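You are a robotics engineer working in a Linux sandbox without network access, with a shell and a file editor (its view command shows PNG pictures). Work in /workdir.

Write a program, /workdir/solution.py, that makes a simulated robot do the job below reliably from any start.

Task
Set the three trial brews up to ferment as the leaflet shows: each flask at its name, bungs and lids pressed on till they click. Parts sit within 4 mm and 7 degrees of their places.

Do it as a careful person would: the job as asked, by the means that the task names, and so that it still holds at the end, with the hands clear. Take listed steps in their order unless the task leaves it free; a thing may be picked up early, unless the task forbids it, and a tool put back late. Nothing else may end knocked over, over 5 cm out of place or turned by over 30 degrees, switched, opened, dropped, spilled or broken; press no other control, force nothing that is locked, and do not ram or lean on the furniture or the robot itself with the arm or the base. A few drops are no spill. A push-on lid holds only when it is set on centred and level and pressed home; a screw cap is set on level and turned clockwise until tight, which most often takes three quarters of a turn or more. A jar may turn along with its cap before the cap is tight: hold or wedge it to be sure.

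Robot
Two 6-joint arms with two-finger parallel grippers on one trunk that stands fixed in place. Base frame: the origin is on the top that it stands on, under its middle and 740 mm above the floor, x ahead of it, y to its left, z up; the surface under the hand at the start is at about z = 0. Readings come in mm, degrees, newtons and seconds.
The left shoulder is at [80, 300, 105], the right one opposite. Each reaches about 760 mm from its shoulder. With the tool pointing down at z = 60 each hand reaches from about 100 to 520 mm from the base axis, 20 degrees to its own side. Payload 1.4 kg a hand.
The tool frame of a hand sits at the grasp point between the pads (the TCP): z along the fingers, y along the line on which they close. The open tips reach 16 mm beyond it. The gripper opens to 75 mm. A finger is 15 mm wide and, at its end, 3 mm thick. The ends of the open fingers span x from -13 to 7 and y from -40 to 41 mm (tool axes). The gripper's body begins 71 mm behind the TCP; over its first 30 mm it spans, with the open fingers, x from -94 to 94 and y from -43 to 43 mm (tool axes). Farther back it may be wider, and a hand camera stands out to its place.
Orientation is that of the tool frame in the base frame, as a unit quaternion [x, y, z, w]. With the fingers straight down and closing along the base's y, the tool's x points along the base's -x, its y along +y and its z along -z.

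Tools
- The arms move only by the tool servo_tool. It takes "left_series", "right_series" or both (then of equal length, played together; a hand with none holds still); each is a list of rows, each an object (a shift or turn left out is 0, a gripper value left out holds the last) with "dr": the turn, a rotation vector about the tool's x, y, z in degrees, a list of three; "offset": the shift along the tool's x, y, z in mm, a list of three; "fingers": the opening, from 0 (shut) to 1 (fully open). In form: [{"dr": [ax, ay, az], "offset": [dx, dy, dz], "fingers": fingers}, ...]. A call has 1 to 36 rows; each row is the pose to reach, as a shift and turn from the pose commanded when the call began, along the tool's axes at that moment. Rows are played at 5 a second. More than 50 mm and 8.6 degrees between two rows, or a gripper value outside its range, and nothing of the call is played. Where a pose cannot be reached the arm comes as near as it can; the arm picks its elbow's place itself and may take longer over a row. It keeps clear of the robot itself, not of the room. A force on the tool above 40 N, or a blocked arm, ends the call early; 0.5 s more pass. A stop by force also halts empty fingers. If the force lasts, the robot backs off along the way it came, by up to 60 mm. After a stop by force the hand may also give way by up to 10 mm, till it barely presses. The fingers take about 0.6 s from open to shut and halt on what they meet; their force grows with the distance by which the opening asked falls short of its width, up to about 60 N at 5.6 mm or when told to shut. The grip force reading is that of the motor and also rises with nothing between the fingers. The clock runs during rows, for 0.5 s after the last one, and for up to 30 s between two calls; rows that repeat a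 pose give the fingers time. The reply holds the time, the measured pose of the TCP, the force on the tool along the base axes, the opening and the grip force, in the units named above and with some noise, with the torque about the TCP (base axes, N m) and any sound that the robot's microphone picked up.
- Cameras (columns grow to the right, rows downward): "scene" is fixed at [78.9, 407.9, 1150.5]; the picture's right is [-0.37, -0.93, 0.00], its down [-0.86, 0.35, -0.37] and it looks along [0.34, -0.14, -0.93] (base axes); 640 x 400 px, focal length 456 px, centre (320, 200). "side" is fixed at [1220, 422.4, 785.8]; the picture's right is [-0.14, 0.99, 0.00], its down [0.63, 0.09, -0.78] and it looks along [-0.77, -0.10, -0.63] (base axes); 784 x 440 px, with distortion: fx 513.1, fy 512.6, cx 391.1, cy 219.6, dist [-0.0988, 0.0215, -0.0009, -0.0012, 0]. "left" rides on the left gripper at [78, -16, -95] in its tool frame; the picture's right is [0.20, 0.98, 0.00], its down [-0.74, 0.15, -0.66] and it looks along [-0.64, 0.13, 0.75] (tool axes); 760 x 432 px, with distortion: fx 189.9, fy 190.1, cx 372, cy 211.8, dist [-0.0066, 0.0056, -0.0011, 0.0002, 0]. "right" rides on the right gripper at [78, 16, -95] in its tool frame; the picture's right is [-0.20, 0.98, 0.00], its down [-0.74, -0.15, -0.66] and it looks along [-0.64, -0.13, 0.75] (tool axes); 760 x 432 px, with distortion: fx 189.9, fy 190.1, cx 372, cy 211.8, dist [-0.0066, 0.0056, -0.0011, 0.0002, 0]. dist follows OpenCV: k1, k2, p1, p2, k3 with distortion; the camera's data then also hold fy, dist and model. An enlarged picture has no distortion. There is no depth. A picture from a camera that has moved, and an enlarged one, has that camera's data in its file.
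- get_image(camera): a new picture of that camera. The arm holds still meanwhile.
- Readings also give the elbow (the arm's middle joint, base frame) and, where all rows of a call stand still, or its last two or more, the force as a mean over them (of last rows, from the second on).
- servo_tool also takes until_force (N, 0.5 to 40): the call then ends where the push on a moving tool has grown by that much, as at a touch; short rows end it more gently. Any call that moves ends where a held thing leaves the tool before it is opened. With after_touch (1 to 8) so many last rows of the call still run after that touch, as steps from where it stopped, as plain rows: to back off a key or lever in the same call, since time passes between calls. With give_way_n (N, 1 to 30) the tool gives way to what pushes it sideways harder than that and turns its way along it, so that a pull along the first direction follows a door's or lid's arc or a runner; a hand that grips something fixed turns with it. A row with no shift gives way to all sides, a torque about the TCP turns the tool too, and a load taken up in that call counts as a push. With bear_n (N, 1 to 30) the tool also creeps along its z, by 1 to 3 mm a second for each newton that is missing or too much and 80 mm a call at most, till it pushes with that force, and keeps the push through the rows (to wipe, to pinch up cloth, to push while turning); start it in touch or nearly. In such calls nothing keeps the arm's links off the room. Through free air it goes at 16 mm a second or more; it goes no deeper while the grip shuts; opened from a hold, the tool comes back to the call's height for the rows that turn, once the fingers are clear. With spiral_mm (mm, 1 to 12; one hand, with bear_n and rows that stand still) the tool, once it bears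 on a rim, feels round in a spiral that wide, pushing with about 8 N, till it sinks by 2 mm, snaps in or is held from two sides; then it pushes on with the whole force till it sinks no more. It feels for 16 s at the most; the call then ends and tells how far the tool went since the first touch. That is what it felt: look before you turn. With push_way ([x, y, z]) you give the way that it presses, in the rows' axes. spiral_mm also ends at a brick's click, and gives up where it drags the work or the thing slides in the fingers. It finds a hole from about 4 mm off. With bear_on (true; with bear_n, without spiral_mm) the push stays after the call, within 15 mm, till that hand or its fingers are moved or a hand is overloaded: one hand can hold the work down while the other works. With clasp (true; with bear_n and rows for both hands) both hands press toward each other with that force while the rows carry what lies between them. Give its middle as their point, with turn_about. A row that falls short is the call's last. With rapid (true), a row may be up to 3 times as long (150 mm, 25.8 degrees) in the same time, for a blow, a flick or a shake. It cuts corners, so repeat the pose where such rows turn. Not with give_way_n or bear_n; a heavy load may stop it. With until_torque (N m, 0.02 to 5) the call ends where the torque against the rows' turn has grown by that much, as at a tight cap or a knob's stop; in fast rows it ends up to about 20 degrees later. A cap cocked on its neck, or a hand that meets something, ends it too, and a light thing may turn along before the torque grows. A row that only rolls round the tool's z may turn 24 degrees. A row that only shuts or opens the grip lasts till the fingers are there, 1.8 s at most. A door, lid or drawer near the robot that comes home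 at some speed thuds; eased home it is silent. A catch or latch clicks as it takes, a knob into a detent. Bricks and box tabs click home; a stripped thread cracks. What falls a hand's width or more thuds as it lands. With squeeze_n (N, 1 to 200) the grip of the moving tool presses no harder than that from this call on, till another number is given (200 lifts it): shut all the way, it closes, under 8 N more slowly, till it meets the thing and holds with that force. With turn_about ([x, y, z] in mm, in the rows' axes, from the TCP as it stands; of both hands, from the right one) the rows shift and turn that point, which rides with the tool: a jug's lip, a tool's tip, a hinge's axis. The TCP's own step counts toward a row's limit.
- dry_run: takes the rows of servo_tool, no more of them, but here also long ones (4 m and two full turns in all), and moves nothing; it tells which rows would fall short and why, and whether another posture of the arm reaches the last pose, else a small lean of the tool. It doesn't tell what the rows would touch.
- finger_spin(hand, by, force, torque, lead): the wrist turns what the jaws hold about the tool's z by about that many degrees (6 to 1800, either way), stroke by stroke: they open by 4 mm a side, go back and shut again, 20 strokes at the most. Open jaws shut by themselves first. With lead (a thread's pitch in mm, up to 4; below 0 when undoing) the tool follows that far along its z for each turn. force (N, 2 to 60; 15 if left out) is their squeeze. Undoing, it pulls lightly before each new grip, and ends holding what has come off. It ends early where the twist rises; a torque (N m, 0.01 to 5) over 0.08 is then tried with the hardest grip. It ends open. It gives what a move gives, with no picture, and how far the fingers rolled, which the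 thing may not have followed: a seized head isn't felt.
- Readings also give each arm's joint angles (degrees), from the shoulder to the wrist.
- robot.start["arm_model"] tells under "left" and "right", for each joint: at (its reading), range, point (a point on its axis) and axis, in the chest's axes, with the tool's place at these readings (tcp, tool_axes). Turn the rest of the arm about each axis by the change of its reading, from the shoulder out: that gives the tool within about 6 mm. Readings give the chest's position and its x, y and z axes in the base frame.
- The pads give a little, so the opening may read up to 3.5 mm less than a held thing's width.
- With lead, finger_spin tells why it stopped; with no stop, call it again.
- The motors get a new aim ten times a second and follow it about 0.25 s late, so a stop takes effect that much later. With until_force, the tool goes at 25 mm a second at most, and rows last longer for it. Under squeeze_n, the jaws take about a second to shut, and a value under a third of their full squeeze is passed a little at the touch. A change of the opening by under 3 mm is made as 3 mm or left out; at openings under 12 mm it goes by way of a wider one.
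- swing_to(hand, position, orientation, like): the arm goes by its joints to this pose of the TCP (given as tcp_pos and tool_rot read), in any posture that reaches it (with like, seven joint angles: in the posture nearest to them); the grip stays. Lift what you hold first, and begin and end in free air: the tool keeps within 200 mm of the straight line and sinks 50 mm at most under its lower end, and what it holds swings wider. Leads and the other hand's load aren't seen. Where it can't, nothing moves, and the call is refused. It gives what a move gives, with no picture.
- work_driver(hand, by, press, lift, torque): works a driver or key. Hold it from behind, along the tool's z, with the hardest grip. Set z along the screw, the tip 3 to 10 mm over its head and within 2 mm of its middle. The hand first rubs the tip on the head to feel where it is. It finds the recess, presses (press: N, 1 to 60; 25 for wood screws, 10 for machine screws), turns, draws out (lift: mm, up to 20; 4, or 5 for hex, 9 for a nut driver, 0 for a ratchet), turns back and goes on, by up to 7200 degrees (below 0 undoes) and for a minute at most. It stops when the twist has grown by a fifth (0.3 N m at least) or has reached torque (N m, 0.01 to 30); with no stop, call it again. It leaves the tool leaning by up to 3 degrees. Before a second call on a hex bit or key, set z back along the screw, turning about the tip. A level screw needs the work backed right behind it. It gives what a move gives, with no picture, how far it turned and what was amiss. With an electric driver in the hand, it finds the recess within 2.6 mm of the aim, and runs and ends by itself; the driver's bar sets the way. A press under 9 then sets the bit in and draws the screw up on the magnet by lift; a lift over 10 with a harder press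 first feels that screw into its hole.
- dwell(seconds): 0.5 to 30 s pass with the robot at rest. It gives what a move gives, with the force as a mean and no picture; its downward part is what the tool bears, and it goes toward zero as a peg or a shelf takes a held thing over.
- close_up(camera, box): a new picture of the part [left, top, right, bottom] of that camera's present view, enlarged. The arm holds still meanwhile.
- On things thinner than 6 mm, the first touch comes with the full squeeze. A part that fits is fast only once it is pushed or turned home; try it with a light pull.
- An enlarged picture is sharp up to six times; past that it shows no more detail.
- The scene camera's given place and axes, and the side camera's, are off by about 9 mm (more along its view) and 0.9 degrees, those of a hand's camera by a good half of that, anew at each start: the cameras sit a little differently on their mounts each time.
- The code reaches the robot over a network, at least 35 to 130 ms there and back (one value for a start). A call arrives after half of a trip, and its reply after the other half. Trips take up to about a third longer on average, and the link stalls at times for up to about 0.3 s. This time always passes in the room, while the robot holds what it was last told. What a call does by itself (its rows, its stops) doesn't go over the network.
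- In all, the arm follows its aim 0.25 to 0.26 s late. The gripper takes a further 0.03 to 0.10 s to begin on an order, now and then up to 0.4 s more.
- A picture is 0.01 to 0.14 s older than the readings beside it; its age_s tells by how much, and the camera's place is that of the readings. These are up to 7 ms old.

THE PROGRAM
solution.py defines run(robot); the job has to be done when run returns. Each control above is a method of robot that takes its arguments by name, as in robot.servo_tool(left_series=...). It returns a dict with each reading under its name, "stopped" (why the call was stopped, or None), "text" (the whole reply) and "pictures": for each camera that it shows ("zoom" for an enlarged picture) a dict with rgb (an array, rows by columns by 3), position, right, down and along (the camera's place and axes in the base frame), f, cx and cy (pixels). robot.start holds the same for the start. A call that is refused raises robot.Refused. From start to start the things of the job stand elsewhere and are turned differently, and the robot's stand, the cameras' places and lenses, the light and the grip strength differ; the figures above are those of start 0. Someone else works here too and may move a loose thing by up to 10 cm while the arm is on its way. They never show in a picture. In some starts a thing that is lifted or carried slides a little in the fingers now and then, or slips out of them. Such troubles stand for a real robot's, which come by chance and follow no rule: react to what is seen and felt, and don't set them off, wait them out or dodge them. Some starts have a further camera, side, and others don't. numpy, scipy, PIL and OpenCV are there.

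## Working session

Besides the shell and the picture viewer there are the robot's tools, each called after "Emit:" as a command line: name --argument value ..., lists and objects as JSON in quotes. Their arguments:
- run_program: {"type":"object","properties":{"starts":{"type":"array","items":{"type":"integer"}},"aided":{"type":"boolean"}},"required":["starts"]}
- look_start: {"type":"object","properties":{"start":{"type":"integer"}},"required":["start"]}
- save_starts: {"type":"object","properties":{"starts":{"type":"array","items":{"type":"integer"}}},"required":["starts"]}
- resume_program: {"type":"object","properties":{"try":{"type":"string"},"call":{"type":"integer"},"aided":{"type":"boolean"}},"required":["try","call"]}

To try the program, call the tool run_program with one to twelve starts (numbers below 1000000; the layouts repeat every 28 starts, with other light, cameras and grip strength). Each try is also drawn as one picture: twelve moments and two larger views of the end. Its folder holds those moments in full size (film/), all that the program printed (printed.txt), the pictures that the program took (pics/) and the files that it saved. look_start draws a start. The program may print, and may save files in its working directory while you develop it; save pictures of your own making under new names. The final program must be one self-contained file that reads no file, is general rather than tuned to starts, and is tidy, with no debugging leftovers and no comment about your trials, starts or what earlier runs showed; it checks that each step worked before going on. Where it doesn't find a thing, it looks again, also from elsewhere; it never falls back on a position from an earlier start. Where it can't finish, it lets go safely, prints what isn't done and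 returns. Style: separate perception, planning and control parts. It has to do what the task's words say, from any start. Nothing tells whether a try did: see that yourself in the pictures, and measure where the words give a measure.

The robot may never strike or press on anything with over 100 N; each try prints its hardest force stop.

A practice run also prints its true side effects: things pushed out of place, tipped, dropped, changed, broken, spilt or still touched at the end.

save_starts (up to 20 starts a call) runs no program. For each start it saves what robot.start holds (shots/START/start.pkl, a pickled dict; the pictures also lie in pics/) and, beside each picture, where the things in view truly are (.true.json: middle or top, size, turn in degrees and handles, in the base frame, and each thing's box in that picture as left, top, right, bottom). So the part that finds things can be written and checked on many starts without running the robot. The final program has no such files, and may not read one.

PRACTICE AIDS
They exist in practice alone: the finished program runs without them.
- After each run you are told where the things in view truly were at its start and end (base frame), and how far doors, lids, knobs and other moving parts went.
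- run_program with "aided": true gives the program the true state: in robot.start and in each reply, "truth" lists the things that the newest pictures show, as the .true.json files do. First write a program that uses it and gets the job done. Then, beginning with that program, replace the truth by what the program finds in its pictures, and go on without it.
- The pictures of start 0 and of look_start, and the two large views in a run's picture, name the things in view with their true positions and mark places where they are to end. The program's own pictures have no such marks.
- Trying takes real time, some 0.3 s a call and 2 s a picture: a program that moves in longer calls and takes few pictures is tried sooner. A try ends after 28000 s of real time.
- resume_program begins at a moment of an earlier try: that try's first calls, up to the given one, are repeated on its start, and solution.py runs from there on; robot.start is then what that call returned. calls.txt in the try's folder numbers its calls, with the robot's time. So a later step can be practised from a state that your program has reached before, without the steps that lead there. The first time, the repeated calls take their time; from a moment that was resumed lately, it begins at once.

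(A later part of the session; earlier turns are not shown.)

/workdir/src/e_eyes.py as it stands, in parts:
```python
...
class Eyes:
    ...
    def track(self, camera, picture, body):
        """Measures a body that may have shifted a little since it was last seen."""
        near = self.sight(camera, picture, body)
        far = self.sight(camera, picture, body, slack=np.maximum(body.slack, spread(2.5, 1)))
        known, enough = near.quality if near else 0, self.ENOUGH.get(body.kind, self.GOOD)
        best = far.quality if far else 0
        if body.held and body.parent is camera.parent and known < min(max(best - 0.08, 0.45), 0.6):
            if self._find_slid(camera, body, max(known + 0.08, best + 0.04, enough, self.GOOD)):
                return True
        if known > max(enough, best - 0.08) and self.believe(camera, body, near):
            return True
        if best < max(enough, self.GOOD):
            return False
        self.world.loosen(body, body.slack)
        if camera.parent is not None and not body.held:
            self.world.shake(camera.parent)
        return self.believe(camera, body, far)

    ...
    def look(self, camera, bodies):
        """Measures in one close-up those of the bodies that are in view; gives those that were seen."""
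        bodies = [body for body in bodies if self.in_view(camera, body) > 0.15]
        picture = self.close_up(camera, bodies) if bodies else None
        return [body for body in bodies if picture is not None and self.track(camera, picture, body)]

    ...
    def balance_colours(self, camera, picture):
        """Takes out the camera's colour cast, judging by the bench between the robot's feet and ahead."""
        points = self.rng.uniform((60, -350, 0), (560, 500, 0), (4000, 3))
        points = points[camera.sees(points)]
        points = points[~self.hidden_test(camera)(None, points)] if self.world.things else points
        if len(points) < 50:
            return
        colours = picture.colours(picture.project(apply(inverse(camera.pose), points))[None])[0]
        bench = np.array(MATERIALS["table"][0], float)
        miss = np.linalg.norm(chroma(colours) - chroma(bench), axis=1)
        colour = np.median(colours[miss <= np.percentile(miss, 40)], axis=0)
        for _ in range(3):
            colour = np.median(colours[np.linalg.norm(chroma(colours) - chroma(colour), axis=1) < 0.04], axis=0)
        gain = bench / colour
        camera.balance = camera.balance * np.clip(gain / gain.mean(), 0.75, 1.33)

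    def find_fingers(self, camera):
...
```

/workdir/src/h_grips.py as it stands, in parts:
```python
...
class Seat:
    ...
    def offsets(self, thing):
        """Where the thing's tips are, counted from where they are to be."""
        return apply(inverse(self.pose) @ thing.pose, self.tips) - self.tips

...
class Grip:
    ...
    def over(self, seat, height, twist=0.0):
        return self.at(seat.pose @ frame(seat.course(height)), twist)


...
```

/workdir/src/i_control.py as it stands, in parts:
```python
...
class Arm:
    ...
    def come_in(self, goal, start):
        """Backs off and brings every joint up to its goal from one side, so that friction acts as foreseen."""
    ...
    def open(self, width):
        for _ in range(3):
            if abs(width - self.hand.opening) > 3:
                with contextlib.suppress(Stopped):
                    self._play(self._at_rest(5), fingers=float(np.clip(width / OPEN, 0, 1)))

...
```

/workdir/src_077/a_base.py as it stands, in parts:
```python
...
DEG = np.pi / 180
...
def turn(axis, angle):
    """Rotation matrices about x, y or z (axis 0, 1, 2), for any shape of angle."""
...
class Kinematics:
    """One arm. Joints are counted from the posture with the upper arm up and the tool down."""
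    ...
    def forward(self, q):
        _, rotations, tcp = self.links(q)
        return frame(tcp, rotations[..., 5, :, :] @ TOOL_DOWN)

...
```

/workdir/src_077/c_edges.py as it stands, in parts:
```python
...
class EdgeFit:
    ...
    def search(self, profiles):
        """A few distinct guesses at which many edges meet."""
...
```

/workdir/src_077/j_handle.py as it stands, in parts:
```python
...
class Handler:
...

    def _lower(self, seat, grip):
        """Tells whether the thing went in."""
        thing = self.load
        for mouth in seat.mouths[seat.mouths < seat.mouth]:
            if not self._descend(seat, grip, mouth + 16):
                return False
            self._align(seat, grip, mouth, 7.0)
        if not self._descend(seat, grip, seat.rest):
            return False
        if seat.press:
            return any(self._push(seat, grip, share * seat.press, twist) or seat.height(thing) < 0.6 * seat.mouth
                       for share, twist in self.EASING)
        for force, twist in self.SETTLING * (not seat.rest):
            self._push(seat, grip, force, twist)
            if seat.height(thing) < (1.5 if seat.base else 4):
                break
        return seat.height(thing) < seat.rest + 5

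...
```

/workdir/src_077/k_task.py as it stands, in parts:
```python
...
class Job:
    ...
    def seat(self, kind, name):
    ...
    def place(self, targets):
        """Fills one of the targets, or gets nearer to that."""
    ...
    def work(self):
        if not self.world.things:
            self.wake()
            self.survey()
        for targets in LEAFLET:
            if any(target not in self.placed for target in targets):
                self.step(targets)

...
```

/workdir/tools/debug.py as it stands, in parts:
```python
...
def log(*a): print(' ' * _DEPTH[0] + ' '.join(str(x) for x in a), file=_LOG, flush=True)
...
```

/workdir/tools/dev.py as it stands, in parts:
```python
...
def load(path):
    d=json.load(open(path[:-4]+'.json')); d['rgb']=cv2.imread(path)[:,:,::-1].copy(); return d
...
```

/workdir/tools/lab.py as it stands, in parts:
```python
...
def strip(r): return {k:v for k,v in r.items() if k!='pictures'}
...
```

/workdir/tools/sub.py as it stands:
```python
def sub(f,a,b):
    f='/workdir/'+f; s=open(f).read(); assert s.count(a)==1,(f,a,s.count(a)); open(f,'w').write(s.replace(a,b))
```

```bash
cd /workdir; cat src/h_grips.py
```

```text
# ======================================================================================
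# PLANNING: where things go, and how they are gripped on the way there
# ======================================================================================

HEADINGS = np.arange(48) * 7.5 * DEG


class Hold:
    """How a round thing is held. Its tools are poses in the thing's axes; those of a row differ only
    by a turn about the thing's axis, so the thing can be taken with one and left with another."""

    def __init__(self, point, depth, pitches, width, squeeze, setbacks=(), weight=0.0):
        """point: the place on the thing that is gripped; depth: how far it lies beyond the TCP; pitches: the
        least and the most lean of the tool in degrees; setbacks: how far a level tool may stay back
        where room or reach are short; squeeze and weight: in N."""
        self.point, self.depth, self.pitches = np.array(point), depth, range(pitches[0], pitches[1] + 1, 5)
        self.width, self.opening, self.squeeze = width, min(width + 26, OPEN), squeeze
        self.setbacks, self.weight = (0, *setbacks), weight

    def tools(self):
        rotations = tool_rotation(HEADINGS, np.array(self.pitches)[:, None] * DEG)
        return np.concatenate([frame(self.point - rotations[..., 2] * (self.depth + setback * (1 - UP)), rotations)
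                               for setback in self.setbacks])

    def shallowness(self, tools):
        return np.maximum(np.linalg.norm(tools[..., :3, 3] - self.point, axis=-1) - self.depth, 0)

    def tools_like(self, tool):
        return upright((0, 0, 0), HEADINGS)[None] @ tool


class TubeHold(Hold):
    """The tube is held across its level part, where it can't swing round."""

    def tools(self):
        angles = itertools.product((0, 180), self.pitches, range(-75, 76, 5))
        rotations = tool_rotation(*(np.array(list(angles)).T * DEG))
        return frame(self.point - self.depth * rotations[..., 2], rotations)[:, None]

    def tools_like(self, tool):
        return tool[None, None]


HOLDS = {
    **{name: Hold(143 * UP, 0, (15, 100), 36, 50, setbacks=(5, 10), weight=5.6) for name in BREWS},
    "water": Hold(108 * UP, 0, (15, 100), 52, 40, setbacks=(6,), weight=2.0),
    "bung": Hold(30.5 * UP, 6, (-40, 75), 38, 45),
    "cup": Hold(62 * UP, 0, (15, 100), 34, 20),
    "float": Hold(28 * UP, 6, (-40, 75), 21, 20, setbacks=(4, 8)),
    "lid": Hold(14.5 * UP, 6, (-40, 75), 42.6, 35),
    "tube": TubeHold((TUBE_SPAN / 2, 0, 161), 4, (-15, 60), 9.6, 35),
}


class Seat:
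    """A place for a thing, in the axes of its base (None is the bench). Heights count from that place."""

    def __init__(self, base, position, yaw=0.0, mouth=0.0, rest=0.0, press=0.0, sure=0.0, play=3.0, leeway=0.0,
                 shove=0.0):
        """mouth: the height at which the thing begins to go in; rest: the height down to which it is carried;
        press: about the force in N at which it clicks; sure: the share of that from which a thing that looks
        to be down truly is; play: how far it can sit off centre; leeway: how much worse than well it may be
        aimed; shove: how far along x it is pushed once it is in."""
        self.base, self.local = base, upright(position, yaw)
        self.bases = [base] if base else []
        # The points of the thing that have to meet an opening, and the heights at which they do.
        self.tips, self.mouths = np.zeros((1, 3)), np.array([mouth])
        self.mouth, self.rest, self.press, self.sure = mouth, rest, press, sure
        self.play, self.leeway, self.shove = play, leeway, shove
        self.drop = 0.0 if press else rest
        self.hover = mouth + (18.0 if base else 30.0)

    @property
    def pose(self):
        return self.local if self.base is None else self.base.pose @ self.local

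    def aimed(self, shift):
        """The same seat, moved by a shift in the base's axes."""
        seat = copy.copy(self)
        seat.local = shifted(self.local, shift if self.base is None else shift @ self.base.pose[:3, :3])
        return seat

    def course(self, height):
        """Where the thing is carried at a height."""
        return np.array([np.interp(height, (3, 11), (self.shove, 0)), 0, height])

    def offsets(self, thing):
        """Where the thing's tips are, counted from where they are to be."""
        return apply(inverse(self.pose) @ thing.pose, self.tips) - self.tips

    def height(self, thing):
        return self.offsets(thing)[0, 2]

    def holds(self, thing):
        """Whether the thing sits here, as nearly as a camera can tell."""
        x, y, z = self.offsets(thing)[0]
        return np.hypot(x, y) < self.play + 6 and abs(z) < (5 if self.press else 3.5) and tilt_of(thing.pose) < 7 * DEG


class TubeSeat(Seat):
    """The tube's long leg goes into the jar's lid, and then its short leg into a bung."""

    COLLAR = np.array([TUBE_SPAN, 0, 116])

    def __init__(self, bung, jar):
        super().__init__(bung, (0, 0, bung.shape.height), mouth=64, play=0.5, leeway=0.9)
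        self.jar, self.bases = jar, [bung, jar]
        self.tips, self.mouths = np.array([(TUBE_SPAN, 0, 96), (0, 0, 0)]), np.array([20, 64])

    @property
    def pose(self):
        mouth = super().pose[:3, 3]
        x, y, _ = mouth - apply(self.jar.pose, self.jar.shape.height * UP)
        return upright(mouth, np.arctan2(y, x)) @ frame(-self.COLLAR)

    def course(self, height):
        hole = apply(inverse(self.pose) @ self.jar.pose, self.jar.shape.height * UP)
        return np.array([np.interp(height, (28, 50), (0, 0.7 * hole[0])), 0, height])


def well_seat(stand, name):
    """The tube hangs straightest with its two vessels as far apart as their wells allow."""
    return Seat(stand, WELLS[name], mouth=STAND_TOP - WELLS[name][2], play=2.0, leeway=0.4,
                shove={"water": 3.0, "ginger": -4.0}.get(name, 0))


def bung_seat(flask):
    return Seat(flask, (0, 0, 139), mouth=16, rest=12, press=28, play=0.5, leeway=0.1)


def cup_seat(bung):
    return Seat(bung, (0, 0, 6), mouth=22, play=0.4, leeway=0.5)


def float_seat(cup):
    return Seat(cup, FLOAT_SEAT, mouth=49, rest=41, leeway=0.6)


def lid_seat(cup):
    return Seat(cup, (0, 0, 76), mouth=8, rest=1, press=21, sure=1.1, play=0.5, leeway=0.2)


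def bench_seat(position):
    return Seat(None, position, play=10, leeway=3)


def holder_seat(holder):
    """From up here a thing can be taken with the hand leaning farther, which makes the arm reach farther."""
    return Seat(holder, (-40, 0, 32), play=10, leeway=2)


def present_seat(thing):
    """Where a thing stands now: on the bench, or as deep in something as its kind goes."""
    if thing.parent is None:
        return bench_seat(thing.local[:3, 3])
    return Seat(thing.parent, thing.local[:3, 3], yaw_of(thing.local), mouth=65 if thing.kind == "tube" else 22,
                leeway=0.4)


class Grip:
    """A pose of the tool in a thing's axes, its heading in the base's, and the shift from there to free air."""

    def __init__(self, thing, tool, heading, away):
        self.thing, self.tool, self.heading, self.away = thing, tool, heading, away

    def at(self, place, twist=0.0):
        """The tool's pose with the thing at some place. How a round thing is turned doesn't count."""
        tool = inverse(self.thing.local) if self.thing.held else self.tool
        turned = 0 if self.thing.kind == "tube" else self.heading + twist - tool_angles(place @ tool)[0]
        return place @ upright((0, 0, 0), turned) @ tool

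    def over(self, seat, height, twist=0.0):
        return self.at(seat.pose @ frame(seat.course(height)), twist)


class GripTable:
    """Grips of one hand on a thing at some pose, scored from 0 to 1; below 0 where they can't be had."""

    LEAST_GAP, LEAST_ROOM = 5.0, 2.5 * DEG

    def __init__(self, world, hand, thing, tools, pose, rise, close=(), push=0.0):
        """rise: how far the thing must go straight up from there; close: what the fingertips may come up
        to; push: the force with which the thing is pressed down."""
        hold, poses = HOLDS[thing.kind], pose @ tools
        heading, pitch, bank = tool_angles(poses)
        self.tools, self.heading, self.pitch = tools, heading, pitch
        x, y, _ = pose[:3, 3] - hand.kinematics.base
        standing = Clearance(world, hand, hold.opening, {thing: pose}, (thing, *close), alone=True)
        lifted = Clearance(world, hand, hold.width, {thing: None}, close, alone=True)
        facing = np.abs(wrap(heading - np.arctan2(y, x))) < 135 * DEG
        merit = self._merit(lifted, shifted(poses, (rise + 6) * UP), facing)
        merit = np.minimum(merit, self._merit(standing, poses, merit >= 0, push))
        plane = turn(2, heading) @ turn(0, bank)
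        aways = np.array([-46 * poses[..., :3, 2], plane @ (-5, 0, 45), plane @ (-55, 0, 8)])
        merits = np.array([self._merit(standing, shifted(poses, away), merit >= 0) - 0.02 * k
                           for k, away in enumerate(aways[:1] if thing.kind == "tube" else aways)])
        self.away = np.take_along_axis(aways, merits.argmax(0)[None, ..., None], 0)[0]
        merit = np.minimum(merit, merits.max(0))
        swing, roll = np.abs(np.nan_to_num(hand.posture_for(poses)[..., 4:])).transpose(2, 0, 1)
        lean = np.copysign(np.arccos(np.clip(-poses[..., 2, 2], -1, 1)), pitch)
        strain = 0.17 * swing + 0.11 * roll + 0.35 * np.abs(lean - 35 * DEG) + 0.07 * hold.shallowness(tools)
        self.score = np.where(merit >= 0, (0.2 + 0.8 * merit) * np.exp(-strain), -1)

    def _merit(self, clearance, poses, wanted, push=0.0):
        merit = np.full(wanted.shape, -1.0)
        gaps, room = clearance.judge(poses[wanted], push)
        merit[wanted] = np.minimum(np.minimum((gaps - self.LEAST_GAP) / 15, (room - self.LEAST_ROOM) / (7 * DEG)), 1)
        return merit

    def best(self, thing, row=0, steps=0):
        """The best grip of a row, or the one that is so many steps round from it."""
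        index = row, (self.score[row].argmax() + steps) % self.score.shape[1]
        return Grip(thing, self.tools[index], self.heading[index], self.away[index])

    def _steps_to(self, tool):
        return np.abs(wrap(self.heading[0] - tool_angles(tool)[0])).argmin() - self.score[0].argmax()

    def nearest(self, thing, tool):
        """The grip of the first row that is most like a pose of the tool."""
        return self.best(thing, steps=self._steps_to(tool))

    def span(self, thing, tool):
        """Two grips three steps apart, with free ones between them, round a pose of the tool."""
        steps = self._steps_to(tool)
        scores = np.roll(self.score[0], 3 - steps - self.score[0].argmax())
        first = steps - 3 + np.argmax([scores[k:k + 4].min() for k in range(4)])
        return [self.best(thing, steps=first), self.best(thing, steps=first + 3)]

    def sweep(self, thing):
        """Grips that turn a held thing from the best one through a quarter turn, as far as there is room."""
        free = np.roll(self.score[0], -self.score[0].argmax()) >= 0
        left, right = (np.argmin(np.r_[side[:9], False]) // 3 for side in (free[1:], free[:0:-1]))
        left = min(left, max(1, 3 - right))
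        steps = [*range(left + 1), *range(left - 1, -min(right, 3 - left) - 1, -1)]
        return [self.best(thing, steps=3 * step) for step in steps]


class Transfer:
    """The best grip for one hand to take a thing, such that it can also set it on a seat."""

    def __init__(self, hand, thing, seat, taking, leaving):
        self.hand, self.thing, self.seat = hand, thing, seat
        worse, better = np.sort([taking.score.max(1), leaving.score.max(1)], axis=0)
        scores = worse + 0.2 * worse.clip(0) * better
        self.score, self.grip = scores.max(), taking.best(thing, scores.argmax())


class Planner:
    """Chooses hands and grips, and resting places for a change of grip."""

    GOOD = 0.35
    REACH = 380.0          # from an arm's foot to where it works best

    def __init__(self, world):
        self.world, self.rng = world, np.random.default_rng(0)
        self.whim = 0.0          # how far chance decides, so that a grip that keeps failing gives way to others

    def taking(self, hand, thing, seat=None):
        pose, seat = (thing.pose, present_seat(thing)) if seat is None else (seat.pose, seat)
        table = GripTable(self.world, hand, thing, HOLDS[thing.kind].tools(), pose, seat.hover, seat.bases)
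        table.score *= np.outer(*(1 - self.whim * self.rng.random(count) for count in table.score.shape))
        return table

    def leaving(self, hand, thing, seat):
        hold = HOLDS[thing.kind]
        tools = hold.tools_like(inverse(thing.local)) if thing.parent is hand else hold.tools()
        table = GripTable(self.world, hand, thing, tools, shifted(seat.pose, seat.drop * UP), seat.hover - seat.drop,
                          seat.bases[:1], seat.press)
        if seat.mouth and thing.kind != "tube" and not thing.held:
            table.score[table.pitch < 12 * DEG] = -1          # the thing would hide its opening from the camera
        return table

    def direct(self, things, seat):
        """The best transfer of any of these like things to a seat; None if there is none."""
        transfers = []
        for hand in self.world.hands.values():
            leaving = self.leaving(hand, things[0], seat)
            if leaving.score.max() >= 0:
                transfers += [Transfer(hand, thing, seat, self.taking(hand, thing), leaving) for thing in things]
            if any(transfer.score > self.GOOD for transfer in transfers):
                break
        return max((t for t in transfers if t.score >= 0), key=lambda transfer: transfer.score, default=None)

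    def bench_seats(self, thing, hands):
        """Free places on the bench for a thing, those first that suit these hands best."""
        if thing.kind in ("cup", "tube"):
            return []
        spots = np.array(list(itertools.product(range(100, 750, 45), range(-450, 750, 45), [2.0])))
        hulls = MAST + [hull for hand in self.world.hands.values() for hull in keep_out(hand.kinematics)]
        hulls += [hull for other in self.world.things if not other.held for hull in other.hulls()]
        gaps = np.min([hull.distance(spots) for hull in hulls], axis=0) - np.abs(thing.shape.corners[:, :2]).max()
        strain = np.max([np.abs(np.linalg.norm(spots - hand.kinematics.base, axis=1) - self.REACH)
                         for hand in hands], axis=0) + 2 * np.maximum(70 - gaps, 0)
        free = self.world.fence.on_bench(spots) & (gaps > 25)
        return [bench_seat((*spots[k, :2], 0)) for k in np.argsort(strain) if free[k]]

    def ferry(self, thing, seat):
        """The best transfer to a resting place from which the thing can go on to its seat."""
        hands, best, best_score = self.world.hands.values(), None, 0.0
        takings = {hand: self.taking(hand, thing) for hand in hands}
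        leavings = {hand: self.leaving(hand, thing, seat) for hand in hands}
        for giver, taker in itertools.product(hands, hands):
            if takings[giver].score.max() < 0 or leavings[taker].score.max() < 0:
                continue
            raised = [holder_seat(self.world.one("holder"))] * (thing.kind in ("float", "lid") and not thing.parent)
            for via in self.bench_seats(thing, (giver, taker))[:12] + raised:
                first = Transfer(giver, thing, via, takings[giver], self.leaving(giver, thing, via))
                if first.score > best_score:
                    second = Transfer(taker, thing, seat, self.taking(taker, thing, via), leavings[taker])
                    if min(first.score, second.score) > best_score:
                        best, best_score = first, min(first.score, second.score)
                if best_score > self.GOOD:
                    return best
        return best
```

```bash
cd /workdir; cat src/i_control.py
```

```text
# ======================================================================================
# CONTROL: moving a soft arm exactly
# ======================================================================================

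class Stopped(Failure):
    """The robot ended a move early."""


class Arm:
    """Drives one arm. Goals are true poses; the commands lead them by what friction and load take away."""

    ROW_SHIFT, ROW_TURN, ROWS = 50.0, 8.6 * DEG, 36
    MOST_LEAD = 11 * DEG          # a large joint that trails its command by more counts as blocked
    READING_WEIGHTS = 1 / np.array([0.1, 0.1, 0.1, 0.001, 0.001, 0.001]) ** 2

    def __init__(self, link, world, side):
        self.link, self.world, self.side = link, world, side
        self.hand = world.hands[side]
        self.kinematics = self.hand.kinematics
        self.push = np.zeros(3)          # the force that the tool is to exert
        self.bias = np.zeros(6)          # what the last approaches fell short by
        self.in_step = False             # whether the commanded pose is known exactly
        self._read(link.start)
        self.hand.command, self.hand.home = self.hand.read, self.hand.pose[:3, 3]

    def _read(self, reply):
        """The joint angles are coarse; the tool's pose sharpens them."""
        posture = self.kinematics.from_reading(reply[self.side + "_joint angles"])
        tool, jacobian = self.kinematics.forward(posture), self.kinematics.jacobian(posture)
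        turned = Rotation.from_quat(reply[self.side + "_tool_rot"]) * Rotation.from_matrix(tool[:3, :3].T)
        miss = np.r_[reply[self.side + "_tcp_pos"] - tool[:3, 3], turned.as_rotvec()]
        weighted = jacobian.T * self.READING_WEIGHTS
        step = np.linalg.solve(weighted @ jacobian + np.eye(6) / (0.04 * DEG) ** 2, weighted @ miss)
        self.world.set_posture(self.hand, posture + step)
        self.hand.opening, self.grip_force = reply[self.side + "_width"], reply[self.side + "_finger_force"]

    def synchronise(self):
        """Makes the robot's commanded pose, from which rows are counted, a known one. Needs free air."""
        if not self.in_step:
            self._swing(self._command(self.hand.posture))

    def _swing(self, command):
        tool = self.kinematics.forward(command)
        reply = self.link.call("swing_to", hand=self.side, position=tool[:3, 3].tolist(),
                               orientation=Rotation.from_matrix(tool[:3, :3]).as_quat().tolist(),
                               like=self.kinematics.to_reading(command))
        self._read(reply)
        self.hand.command, self.in_step = command, not reply["stopped"]
        if reply["stopped"]:
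            self.hand.command = self.hand.read
            raise Stopped(reply["stopped"])

    def _command(self, posture, way=0.0, push=None):
        """What to command to have a true posture, with the joints moving the given way (-1 to 1)."""
        lag = self.kinematics.lag_for(posture, self.push if push is None else push)
        lag += way * self.kinematics.friction(posture, lag) + self.bias
        command = posture - self.hand.departure(posture - self.hand.errors[0], lag) + lag
        return np.clip(command, self.kinematics.low + 0.3 * DEG, self.kinematics.high - 0.3 * DEG)

    def _bearable(self, posture):
        """The most force, up or down, with which rows may end: far from its command, the arm counts as blocked."""
        give = np.linalg.norm(self.kinematics.jacobian(posture)[:3] @ self.kinematics.lag_for(posture, UP))
        return 22 / max(give - 4, 1.4)

    def _row_lengths(self, postures):
        """The steps between postures, as shares of the longest row."""
        tools = self.kinematics.forward(postures)
        shifts = np.linalg.norm(np.diff(tools[:, :3, 3], axis=0), axis=1)
        turns = Rotation.from_matrix(tools[:-1, :3, :3].transpose(0, 2, 1) @ tools[1:, :3, :3]).magnitude()
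        return np.maximum(shifts / self.ROW_SHIFT, turns / self.ROW_TURN)

    def _play(self, commands, fingers=None, **options):
        path = np.vstack([self.hand.command, commands])
        path = np.concatenate([np.linspace(a, b, int(length / 0.9) + 2)[1:]
                               for (a, b), length in zip(itertools.pairwise(path), self._row_lengths(path))])
        for batch in np.array_split(path, 1 + (len(path) - 1) // self.ROWS):
            twists = [frame_to_twist(inverse(self.kinematics.forward(self.hand.command)) @ tool)
                      for tool in self.kinematics.forward(batch)]
            rows = [{"offset": twist[:3].tolist(), "dr": np.degrees(twist[3:]).tolist()} for twist in twists]
            if fingers is not None:
                rows = [{**row, "fingers": fingers} for row in rows]
            reply = self.link.call("servo_tool", **{self.side + "_series": rows}, **options)
            self.hand.command = batch[-1]
            self._read(reply)
            if reply["stopped"]:
                self.hand.command, self.bias, self.in_step = self.hand.read, np.zeros(6), False
                raise Stopped(reply["stopped"])
            short = re.search(r"out of reach\D*(\d+)(.*)", reply["text"])
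            if short:
                self.hand.command, self.bias, self.in_step = batch[int(short[1]) - 1], np.zeros(6), False
                self.world.berth += 4 * ("meet" in short[2])
                raise Stopped(short[0])

    def _move(self, postures, ways):
        """Goes through true postures: by rows, or in short swings where the load is too much for rows."""
        commands = [self._command(posture, way) for posture, way in zip(postures, ways)]
        if self.push[2] > min(map(self._bearable, postures)):
            for command in commands[::-2][::-1]:
                self._swing(command)
        else:
            self._play(commands)

    def _postures(self, poses):
        postures = self.hand.posture_for(poses)
        if np.any(self.hand.room(postures) < -2 * DEG):
            raise Failure("the arm can't reach there")
        return postures

    def follow_postures(self, postures, pace):
        """Goes from where the arm is through true postures, easing in and out. pace: share of the longest row."""
        postures = np.vstack([self.hand.posture, postures])
        along = np.r_[0, np.cumsum(self._row_lengths(postures) + 1e-9)]
        count = int(along[-1] / pace) + 5
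        steps = np.minimum(np.minimum(np.arange(count) + 1, count - 0.5 - np.arange(count)), 4)
        marks = np.cumsum(steps) * along[-1] / steps.sum()
        rows, before = (np.array([np.interp(at, along, joint) for joint in postures.T]).T
                        for at in (marks, marks - 0.2))
        self._move(rows, np.tanh((rows - before) / (0.15 * DEG)))

    def follow(self, poses, pace):
        self.bias = np.zeros(6)
        self.follow_postures(self._postures(poses), pace)

    def glide(self, goal, pace=0.15):
        """Goes straight to a pose."""
        start = self.hand.pose
        twist = frame_to_twist(inverse(start) @ goal)
        shares = np.linspace(0, 1, int(np.linalg.norm(twist[:3]) / 8) + 2)[1:]
        self.follow_postures(self._postures(np.array([start @ twist_to_frame(s * twist) for s in shares])), pace)

    def back_off(self, shift, pace):
        """Goes straight by a shift, leaning the tool no more than the joints need."""
        start, postures = self.hand.pose, []
        leaned = frame(start[:3, 3], start[:3, :3] @ turn(1, np.array(sorted(range(-60, 61), key=abs)) * DEG))
        room = self.hand.room(self.hand.posture)
        for distance in np.linspace(0, np.linalg.norm(shift), 30)[1:]:
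            choices = self.hand.posture_for(shifted(leaned, distance * unit(shift)))
            postures += list(choices[self.hand.room(choices) > min(room + 0.03 * DEG * distance, 2 * DEG)][:1])
        if not postures:
            raise Failure("the arm can't back off")
        self.follow_postures(postures, pace)

    def come_in(self, goal, start):
        """Backs off and brings every joint up to its goal from one side, so that friction acts as foreseen."""
        end, begin = self._postures(np.array([goal, start]))
        way = np.where(np.abs(end - begin) > 0.2 * DEG, np.sign(end - begin), 1)
        run = way * np.maximum(np.abs(end - begin), 0.7 * DEG)
        postures = end - run * np.array([1, 1, 0.75, 0.5, 0.3, 0.15, 0.05, 0])[:, None]
        self._move(postures, [np.sign(postures[0] - self.hand.posture)] * 2 + [way] * 6)
        self.bias += 0.6 * np.clip(end - self.hand.posture, -1.5 * DEG, 1.5 * DEG)

    def bear(self, force, posture=None, rows=3):
        """Changes the force with which the tool bears down, while it stays where it is or goes to a posture.

        The force grows over several calls, lest the robot take the arm for blocked.
        """
        self.push = -force * UP
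        command = self._command(self.hand.posture if posture is None else posture)
        self.world.shake(self.hand)
        lead_before, lead = self._row_lengths(np.array([self.hand.command, self.hand.read, command]))
        with contextlib.suppress(Stopped):
            for aim in np.linspace(self.hand.command, command, max(int((lead - lead_before) / 0.95), 0) + 2)[1:-1]:
                self._ramp([aim], rows)
        self._ramp([command], rows)

    def press(self, force, goal):
        """Goes to a goal while bearing down. A hard push is eased again before the call ends."""
        posture = self._postures(goal)
        force = min(force, self.MOST_LEAD / np.abs(self.kinematics.lag_for(posture, UP)[:3]).max())
        steady = self._bearable(posture)
        if force <= steady:
            return self.bear(force, posture)
        if -self.push[2] < steady - 2:
            self.bear(steady, posture)
        self.push = -steady * UP
        hard, eased = self._command(posture, push=-force * UP), self._command(posture)
        self.world.shake(self.hand)
        self._ramp([self.hand.command + hard - eased, hard, hard, eased], 3)

    def _ramp(self, commands, rows):
        ramps = [np.linspace(a, b, rows + 1)[1:] for a, b in itertools.pairwise([self.hand.command, *commands])]
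        self._play(np.vstack([*ramps, commands[-1]]))

    def _at_rest(self, rows):
        """Rows that keep the arm where it is, even when the gripper shakes its friction loose."""
        self.bias = np.zeros(6)
        return [self._command(self.hand.posture)] * rows

    def open(self, width):
        for _ in range(3):
            if abs(width - self.hand.opening) > 3:
                with contextlib.suppress(Stopped):
                    self._play(self._at_rest(5), fingers=float(np.clip(width / OPEN, 0, 1)))

    def shut(self, squeeze):
        for _ in range(3):
            self._play(self._at_rest(10), fingers=0.0, squeeze_n=squeeze)
            if self.grip_force > 0.5 * squeeze:
                return
```

```bash
cd /workdir; cat > /tmp/e.py <<'E'
exec(open('tools/sub.py').read())
sub('src/j_handle.py','''    def _lower(self, seat, grip):
''','''    def _centre(self, seat, grip):
        """Brings a thing that is to be dropped to rest right over its place."""
        for allowed in (1.2, 1.2, 1.4, 1.7):
            if np.linalg.norm(seat.offsets(self.load)[0, :2]) < allowed:
                return
            self.arm.come_in(grip.over(seat, seat.drop), grip.over(seat, seat.drop + 10))
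            self.eyes.look(self.camera, [*seat.bases, self.load])

    def _lower(self, seat, grip):
''')
sub('src/j_handle.py','''            return False
        if seat.press:
            return any(''','''            return False
        if seat.drop:
            self._centre(seat, grip)
        if seat.press:
            return any(''')
sub('src/e_eyes.py','''        gain = bench / colour
        camera.balance = camera.balance * np.clip(gain / gain.mean(), 0.75, 1.33)
''','''        gain, most = bench / colour, 1.05 if camera.parent else 1.33          # from low down, the bench may glare
        camera.balance = camera.balance * np.clip(gain / gain.mean(), 1 / most, most)
''')
E
python3 /tmp/e.py; cat > /tmp/x.py <<'E'

def EXTRA(job):
    for c in job.eyes.cameras.values():
        if c.parent: c.balance = np.clip(c.balance, 1 / 1.05, 1.05)
    job.work()
E
tools/build.sh 11 /workdir/runs/077_start102/ck_654.pkl /tmp/x.py; grep -n "cup\b" src/b_shapes.py | head; sed -n '/^def _cup/,/^$/p' src/b_shapes.py; grep -n -A8 '"cup":' src/b_shapes.py; grep -n FLOAT_SEAT src/b_shapes.py
```

```text
321:    "cup": Shape([Lathe([(0, 0, "white", ""), (3.2, 0, "white", "o|"), (4.8, 3.5, "white", "|"), (4.8, 22, "white", ""),
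321:    "cup": Shape([Lathe([(0, 0, "white", ""), (3.2, 0, "white", "o|"), (4.8, 3.5, "white", "|"), (4.8, 22, "white", ""),
322-                         (11, 22, "any", "|"), (17, 28, "white", "o|"), (17, 84, "white", "o"),
323-                         (14, 84, "white", "o"), (14, 30, "white", "")])],
324-                 [round_hull([(4.8, 0), (4.8, 22)]), round_hull([(11, 22), (17, 28), (17, 84)])]),
325-    "holder": Shape([Block((200, 70, 32), "wood"),
326-                     Lathe([(0, 32, "wood", ""), (11, 32, "wood", "|"), (11, 70, "wood", "o"), (6, 70, "wood", "")],
327-                           TUBE_SEAT[:2])],
328-                    [box_hull((-100, -35, 0), (100, 35, 32)), round_hull([(11, 32), (11, 70)], TUBE_SEAT[:2])]),
329-    "tube": Shape([Pipe(4.8, TUBE_SPAN, 161, 16.5, 122),
278:FLOAT_SEAT = (0, 0, 35)
```

Emit:
resume_program --try "runs/077_start102" --call 654 --aided true

```text
start 102: the program ran to its end; ended at 837 s after 101 calls; force stops 0; side effects: none; picture: runs/078_start102/film.png
truly, at the start (base frame, mm): flask stand middle [426.0, 295.0, 12.0], turned -125.0 degrees; cider flask middle [544.0, 593.0, 78.0], turned -131.0 degrees; plum wine flask middle [702.0, 459.0, 78.0], turned -153.0 degrees; ginger beer flask middle [672.0, 621.0, 78.0], turned -122.0 degrees; catch jar middle [708.0, 335.0, 58.0], turned -131.0 degrees; airlock cup middle [386.0, -43.0, 52.0], turned -170.0 degrees; airlock float middle [134.0, 234.0, 15.0], turned -147.0 degrees; airlock cup middle [317.0, -55.0, 52.0], turned -170.0 degrees; airlock float middle [162.0, 200.0, 15.0], turned -163.0 degrees; blow-off tube middle [251.0, -114.0, 88.0], turned 100.0 degrees; bored bung middle [264.0, 71.0, 14.0], turned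 -138.0 degrees; bored bung middle [192.0, 54.0, 14.0], turned -139.0 degrees; bored bung middle [108.0, -50.0, 14.0], turned -123.0 degrees; airlock lid middle [47.0, 143.0, 6.0], turned -161.0 degrees; airlock lid middle [101.0, 95.0, 6.0], turned -115.0 degrees; airlock holder middle [312.0, -55.0, 35.0], turned -170.0 degrees
truly, at the end (base frame, mm): flask stand middle [426.0, 295.0, 12.0], turned -125.0 degrees; cider flask middle [513.0, 410.0, 86.0], turned 178.0 degrees; plum wine flask middle [451.0, 324.0, 86.0], turned -177.0 degrees; ginger beer flask middle [392.0, 239.0, 86.0], turned 156.0 degrees; catch jar middle [339.0, 165.0, 66.0], turned -165.0 degrees; airlock cup middle [451.0, 325.0, 195.0], turned -68.0 degrees; airlock float middle [514.0, 410.0, 203.0], turned -62.0 degrees; airlock cup middle [513.0, 410.0, 195.0], turned -85.0 degrees; airlock float middle [451.0, 322.0, 203.0], turned -71.0 degrees; blow-off tube middle [251.0, -113.0, 88.0], turned 100.0 degrees; bored bung middle [392.0, 239.0, 161.0], turned -114.0 degrees; bored bung middle [451.0, 324.0, 161.0], turned -87.0 degrees; bored bung middle [513.0, 410.0, 161.0], turned -2.0 degrees; airlock lid middle [47.0, 143.0, 6.0], turned -161.0 degrees; airlock lid middle [101.0, 95.0, 6.0], turned -115.0 degrees; airlock holder middle [312.0, -54.0, 35.0], turned -170.0 degrees
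CI 1,-1,0 b1,-1,0 c1,-1,0 f0,0,0 PL 2,-2,0 b2,-2,0 c1,-3,0 f4,-1,0/t5 GI 0,-2,0 b0,-2,0 WA 1,-3,0 TUBE 326,85,-54/t1
own ci 1.1,-0.4 pl 2.1,-2.5 gi -0.6,0.1 wa 1.5,-0.2
placed 11 calls 755 sim 837 real 1497 wait 127 []
```

```bash
cd /workdir; cut -c1-150 runs/078_start102/log.txt | grep -v "round\| bear " | head -120
```

```text
[654 t0] place float:pl float:ci
 chose ('float', 'plum') 0.36 [164.5 189.4]
 [654 t0] park R 1.22
 [654 t0] take L float h-96/p35 on cup
  T 655 flask  426 295 12 0
  T 655 cider  513 410 86 0
  T 655 plum w 451 324 86 0
  T 655 ginger 392 239 86 0
  T 655 catch  339 165 66 0
  [661] left float 82/82 at [162.1 192.4   0.1] tilt 0.1
  [662] glide miss [-1.3  1.3  0.3] z 49.1
  [663] come_in miss [-0.9  0.2  1. ] z 34.0
  [664] left float 59/61 at [162.1 192.4   0.2] tilt 0.1
  [665] shut 19.1 18.2
  [666] left float 68/69 at [14.9  0.2 29.3] tilt 1.0 w 19.1
  [667] glide miss [ 1.1  1.4 -0.8] z 61.9
  [668] left float 92/92 at [14.9  0.2 29.2] tilt 0.5 w 19.1
 [668 t723] put L on cup
  leaving 0.83 h4/p36
  [672] left float 88/90 off [-30.8 -53.6  65.8] tilt [ 0.6 -0.2] w 19.1
  [675] left cup 87/87, float 77/78 off [ 0.8  0.  70.2] tilt [0.3 0.2] w 19.1
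  [676] come_in miss [-0.  -0.  -2.1] z 281.3
  [677] left cup 86/86, float 79/81 off [ 0.1  0.1 60.7] tilt [0.6 0.2] w 19.1
  [677 t734] _lower L on cup h4/p36
   [678] glide miss [ 0.   0.8 -1. ] z 270.4
   [679] left cup 89/89, float 81/81 off [ 0.2  1.  49.9] tilt [ 0.6 -0. ] w 19.1
   [680] glide miss [ 0.1  0.3 -0.5] z 261.0
   [681] left cup 90/90, float 65/71 off [-0.1  0.7 40.4] tilt [ 0.7 -0.1] w 19.1
  [681 t738] _let_go L on cup h4/p36
  true [('stand', [426, 295, 12], -125, 0), ('flask', [451, 324, 86], -177, 0), ('k cup', [451, 325, 195], -68, 0), ('float', [451, 322, 203], -71, 5)
 [683 t742] confirm L float on cup
  [684] glide miss [ 1.3 -1.1 -1.4] z 269.3
 [684 t745] park L 1.22
 [686] scene cup 93/93 at [0.1 0.  6. ] tilt 0.1
 float seen True
== checkpoint 687 placed 10 real 1405 wait 44
[687 t749] place float:ci
 chose None 0.42 [135.4 227.6]
 [687 t749] park R 1.22
 [687 t749] take L float h10/p-20 on bench
  [693] left float 92/92 at [134.1 229.4   0.1] tilt 0.1
  [694] glide miss [-0.4  0.9  0. ] z 48.9
  [695] come_in miss [-0.8 -0.3  1.4] z 35.2
  [696] left float 73/73 at [134.3 229.2   0.2] tilt 0.1
  [697] shut 19.1 19.3
  [698] left float 83/81 at [-8.5 -0.1 33.5] tilt 0.3 w 19.1
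  [699] glide miss [ 1.2 -0.3  0.1] z 64.7
  [700] left float 81/81 at [-8.5 -0.1 33.5] tilt 0.1 w 19.1
 [700 t768] put L on bench
  leaving 0.53 h113/p-20
  [704] left float 91/91 off [-66.8  17.6  34. ] tilt [-1.1 -0.2] w 19.1
  [707] scene float 92/92 off [ 0.1 -0.7 32.3] tilt [-0.1  0.1] w 19.1
  [708] left float 90/90 off [ 0.1 -0.7 32.3] tilt [-0.1  0.1] w 19.1
  [709] come_in miss [-1.4 -0.7 -0.9] z 47.4
  [710] left float 90/90 off [-0.2  1.9 13.2] tilt [ 0.3 -0.6] w 19.1
  [710 t779] _lower L on bench h113/p-20
   [711] glide miss [-0.   0.1  0.6] z 41.4
   [712] left float 89/89 off [ 0.1 -0.1  7.1] tilt [-0.   0.2] w 19.1
   [713] glide miss [-0.3 -0.9  0.2] z 34.4
   [714] left float 85/85 off [-0.7  0.7  0.2] tilt [ 0.  -0.1] w 19.1
   [715] press 2.0 [368.6 497.6  34.5] F [0.1, 0.3, 1.8]
   [716] left float 85/85 off [-0.9  0.2  0.2] tilt [ 0.1 -0. ] w 19.1
  [716 t785] _let_go L on bench h113/p-20
  true [('float', [357, 508, 15], -44, 0)]
 [718 t788] confirm L float on bench
  [719] glide miss [-0.3  1.  -3.3] z 75.9
  [720] left float 91/91 at [369.3 494.3   0.1] tilt 0.1
== checkpoint 720 placed 10 real 1451 wait 85
[720 t791] place float:ci
 chose ('float', 'cider') 1.06 [369.3 494.3]
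 [720 t791] park R 1.22
 [720 t791] take L float h30/p45 on cup
  [726] left float 91/92 at [369.2 495.   -0.1] tilt 0.2
  [727] glide miss [-1.4 -0.1 -1.6] z 41.9
  [728] come_in miss [-0.8 -0.3 -0.8] z 31.4
  [729] left float 87/87 at [369.2 495.   -0.1] tilt 0.2
  [730] shut 19.6 19.0
  [731] left float 87/87 at [20.2 -0.  25.9] tilt 0.6 w 19.6
  [732] glide miss [ 0.1 -0.5 -1.3] z 61.2
  [733] left float 93/93 at [20.2 -0.1 25.9] tilt 0.5 w 19.6
 [733 t810] put L on cup
  leaving 0.9 h11/p45
  [737] left float 91/91 off [-46.8  56.8  71.7] tilt [3.1 0. ] w 19.6
  [740] left cup 80/80, float 72/73 off [ 1.7 -1.3 70.8] tilt [-0.   0.1] w 19.6
  [741] come_in miss [-0.   0.1 -2.6] z 280.7
  [742] left cup 85/84, float 73/75 off [-0.1  0.1 60.3] tilt [ 0.6 -0.2] w 19.6
  [743] come_in miss [ 0.2  0.4 -0.2] z 277.8
  [744] left cup 85/86, float 72/78 off [ 0.4  0.8 57.4] tilt [0.1 0.1] w 19.6
  [744 t822] _lower L on cup h11/p45
   [745] glide miss [-0.3 -0.2 -0.5] z 269.0
   [746] left cup 86/86, float 75/75 off [-0.2  0.1 48.7] tilt [0.2 0.1] w 19.6
   [747] glide miss [ 0.  -1.2 -0.8] z 260.5
   [748] left cup 87/87, float 61/62 off [-0.1 -0.1 40. ] tilt [0.3 0.1] w 19.6
  [748 t826] _let_go L on cup h11/p45
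  true [('flask', [513, 410, 86], 178, 0), ('float', [514, 410, 203], -62, 0), ('k cup', [513, 410, 195], -85, 0), (' bung', [513, 410, 161], -2, 0)]
 [750 t830] confirm L float on cup
  [751] glide miss [ 0.8 -0.5 -0.1] z 290.6
 [751 t833] park L 1.22
 [753] scene cup 77/77 at [0.2 0.4 5.8] tilt 0.2
 float seen True
== checkpoint 754 placed 11 real 1496 wait 126
```

```bash
cd /workdir; cat > /tmp/v.py <<'E'
exec(open('tools/dev.py').read())
import re,ast
for run in sorted(glob.glob('runs/07[1578]_start*')):
    try: M={m['n']:m for m in pickle.load(open(run+'/moves.pkl','rb'))}
    except: continue
    L=open(run+'/log.txt').read().split('\n')
    for i,l in enumerate(L):
        m=re.search(r'\[(\d+) t\d+\] _let_go (.) on cup h(-?\d+)/p(-?\d+)',l)
        if not m or 'float' not in L[i-1]: continue
        n=int(m[1]); k=Kinematics('left' if m[2]=='L' else 'right'); h=int(m[3])*DEG
        tr=[x for x in L[i:i+6] if x.strip().startswith('true')]
        if not tr: continue
        T={t[0]:t for t in ast.literal_eval(tr[0].strip()[5:])}
        if 'float' not in T or 'k cup' not in T: continue
        d=(turn(2,-h)@(np.array(T['float'][1])-T['k cup'][1]))[:2]
        sh=[turn(2,-h)@(k.forward(M[j]['read'])-k.forward(M[j]['before']))[:3,3] for j in (n+1,n+2) if j in M]
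        off=re.search(r'off \[([^\]]*)\]',L[i-1])
        if T['float'][3]>=1 or np.hypot(*d)>1.5: print(run[5:],f'h{m[3]}/p{m[4]}','est',off[1],'shift',*sh,'true',d,'tilt',T['float'][3])
        else: print('   ok',run[5:],f'p{m[4]}','est',off[1],'shift',*sh)
E
python3 /tmp/v.py > /tmp/o.txt; grep -v " ok" /tmp/o.txt; grep -c " ok" /tmp/o.txt; grep " ok" /tmp/o.txt | head -20
```

```text
071_start20 h-2/p41 est  0.7 -0.4 40.  shift [ 0.41 -1.45 -0.61] [-0.07 -0.17  0.09] true [2.   0.07] tilt 0
071_start4 h-0/p41 est  0.3 -0.5 41.8 shift [ 0.27 -0.65 -0.57] [-0.58 -0.28 -1.51] true [ 1. -2.] tilt 0
071_start72 h1/p41 est  0.4 -2.7 40.9 shift [-1.04 -2.04  0.87] [-0.    0.    0.09] true [-0.03 -2.  ] tilt 0
071_start72 h6/p50 est  0.4 -0.2 39.3 shift [-0.41 -0.3   2.55] [ 0.41 -0.35  0.57] true [2.09 0.79] tilt 0
071_start79 h-9/p36 est -0.5 -2.9 41.  shift [-0.63 -1.42 -1.2 ] [0.69 0.63 0.05] true [ 0.31 -1.98] tilt 5
071_start81 h4/p45 est  0.9  0.1 40.  shift [ 0.44  1.06 -0.02] [0.13 1.07 0.17] true [ 2.   -0.14] tilt 0
071_start82 h-3/p40 est  0.7  0.2 40.1 shift [0.37 0.54 0.48] [-0.26  0.43  0.19] true [1.   0.05] tilt 1
075_start85 h23/p45 est  0.2 -1.4 41.1 shift [-0.22 -1.58 -0.42] [-0.13 -1.1  -0.02] true [-1.17 -2.76] tilt 0
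075_start86 h-8/p34 est  0.4 -1.2 40.8 shift [ 0.03 -1.84 -0.57] [0.   0.81 0.  ] true [ 2.12 -0.71] tilt 0
075_start87 h6/p40 est -1.7  0.5 39.5 shift [-0.07  0.44 -0.03] [-0.03  0.08 -0.05] true [-1.88  1.2 ] tilt 0
075_start91 h8/p45 est  0.  -0.7 40.2 shift [ 0.55 -0.36 -0.89] [-0.35 -1.44 -0.02] true [ 2.97 -0.42] tilt 1
075_start93 h4/p50 est -1.7  0.3 41.4 shift [ 0.13  0.28 -3.04] [-0.15 -1.6  -0.26] true [-2.    0.14] tilt 0
075_start98 h-3/p40 est  0.6  0.4 40.8 shift [ 0.18  0.28 -0.4 ] [-0.05  0.94  0.09] true [1.   0.05] tilt 1
077_start110 h-2/p40 est  0.5 -0.5 41.  shift [ 0.1  -0.46 -1.8 ] [-0.81  1.2   0.98] true [1.   0.03] tilt 1
077_start27 h-27/p45 est  0.1  0.3 40.2 shift [-0.5  -0.72  0.03] [ 0.01 -0.19  0.31] true [-0.02  2.24] tilt 0
077_start27 h-24/p60 est -0.5 -1.8 39.1 shift [ 0.04 -2.34 -0.3 ] [-0.11 -0.1  -0.52] true [ 2.64 -1.01] tilt 3
077_start55 h-29/p45 est -0.6 -1.1 44.3 shift [-0.6  -1.5   0.91] [-0.18 -0.25 -0.17] true [-0.78 -2.72] tilt 1
077_start95 h4/p45 est -0.1 -1.5 40.1 shift [-0.03 -0.67 -0.24] [-0.13  0.47  0.24] true [-0.14 -2.  ] tilt 0
077_start95 h29/p40 est -0.3 -1.6 40.7 shift [-0.05 -1.05 -0.77] [ 0.07 -0.08  0.  ] true [-0.09 -2.23] tilt 2
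077_start99 h-8/p40 est  1.   0.4 40.3 shift [ 0.06 -0.67 -0.13] [ 0.1   0.34 -0.04] true [ 0.42 -2.97] tilt 3
078_start102 h4/p36 est -0.1  0.7 40.4 shift [-0.55  1.28  1.29] [0.06 0.5  0.17] true [-0.21 -2.99] tilt 5
49
   ok 071_start20 p46 est  1.  -0.3 40.8 shift [ 0.28  0.09 -1.07] [-0.07  0.75  1.91]
   ok 071_start4 p45 est  0.6  0.1 39.1 shift [ 0.12 -0.46 -2.02] [-0.26 -0.13 -0.21]
   ok 071_start66 p41 est  2.3  0.7 41.5 shift [-1.04  0.1   1.47] [ 0.18  0.79 -0.46]
   ok 071_start66 p50 est -0.8  0.  42.  shift [-1.09  1.51 -2.89] [ 0.63  0.62 -0.7 ]
   ok 071_start67 p45 est -0.8 -0.8 41.4 shift [ 0.03 -0.78  0.08] [ 0.13 -0.3  -0.08]
   ok 071_start67 p41 est -0.1 -0.2 41.1 shift [-0.05 -1.   -0.11] [ 0.14  0.19 -0.16]
   ok 071_start69 p40 est -0.5 -0.  41.5 shift [ 0.41 -0.18 -1.03] [-0.19 -0.62 -0.17]
   ok 071_start69 p41 est -1.   0.2 39.1 shift [-0.93  0.14 -1.45] [-0.52 -1.3  -0.66]
   ok 071_start71 p41 est  1.1 -0.6 41.3 shift [ 0.02 -0.24 -0.32] [0.47 0.11 0.41]
   ok 071_start71 p45 est -0.5  0.2 42.2 shift [ 0.38  0.38 -0.87] [-0.74 -0.31 -0.65]
   ok 071_start78 p41 est  1.1  0.2 38.9 shift [ 0.11 -0.31 -0.44] [ 0.04 -0.63  0.08]
   ok 071_start78 p45 est -0.6 -0.1 39.4 shift [ 0.09  0.45 -0.35] [-0.37 -1.36 -0.39]
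   ok 071_start79 p40 est  0.1 -0.8 40.  shift [-0.12 -0.43 -0.87] [-0.14 -0.15 -1.46]
   ok 071_start80 p41 est  0.1  0.  40.5 shift [ 0.45 -0.2  -0.18] [ 0.14  0.14 -0.04]
   ok 071_start80 p45 est -0.7 -1.2 40.2 shift [-0.67 -0.04 -0.28] [ 0.03  1.21 -0.  ]
   ok 071_start81 p40 est  0.1 -0.2 39.7 shift [-0.39 -1.01 -0.16] [0. 0. 0.]
   ok 071_start82 p50 est  0.2  0.2 40.  shift [ 0.21 -0.59  1.4 ] [-0.09  1.14  0.01]
   ok 075_start66 p40 est -0.4  0.1 41.3 shift [ 0.62  0.1  -0.68] [-0.05 -0.67 -0.08]
   ok 075_start66 p49 est  0.5 -0.2 41.7 shift [-0.64 -0.59 -1.57] [-0.34  0.85 -0.28]
   ok 075_start84 p41 est -0.   0.2 41.2 shift [ 0.36 -0.33 -0.18] [-0.29 -0.03 -0.17]
```

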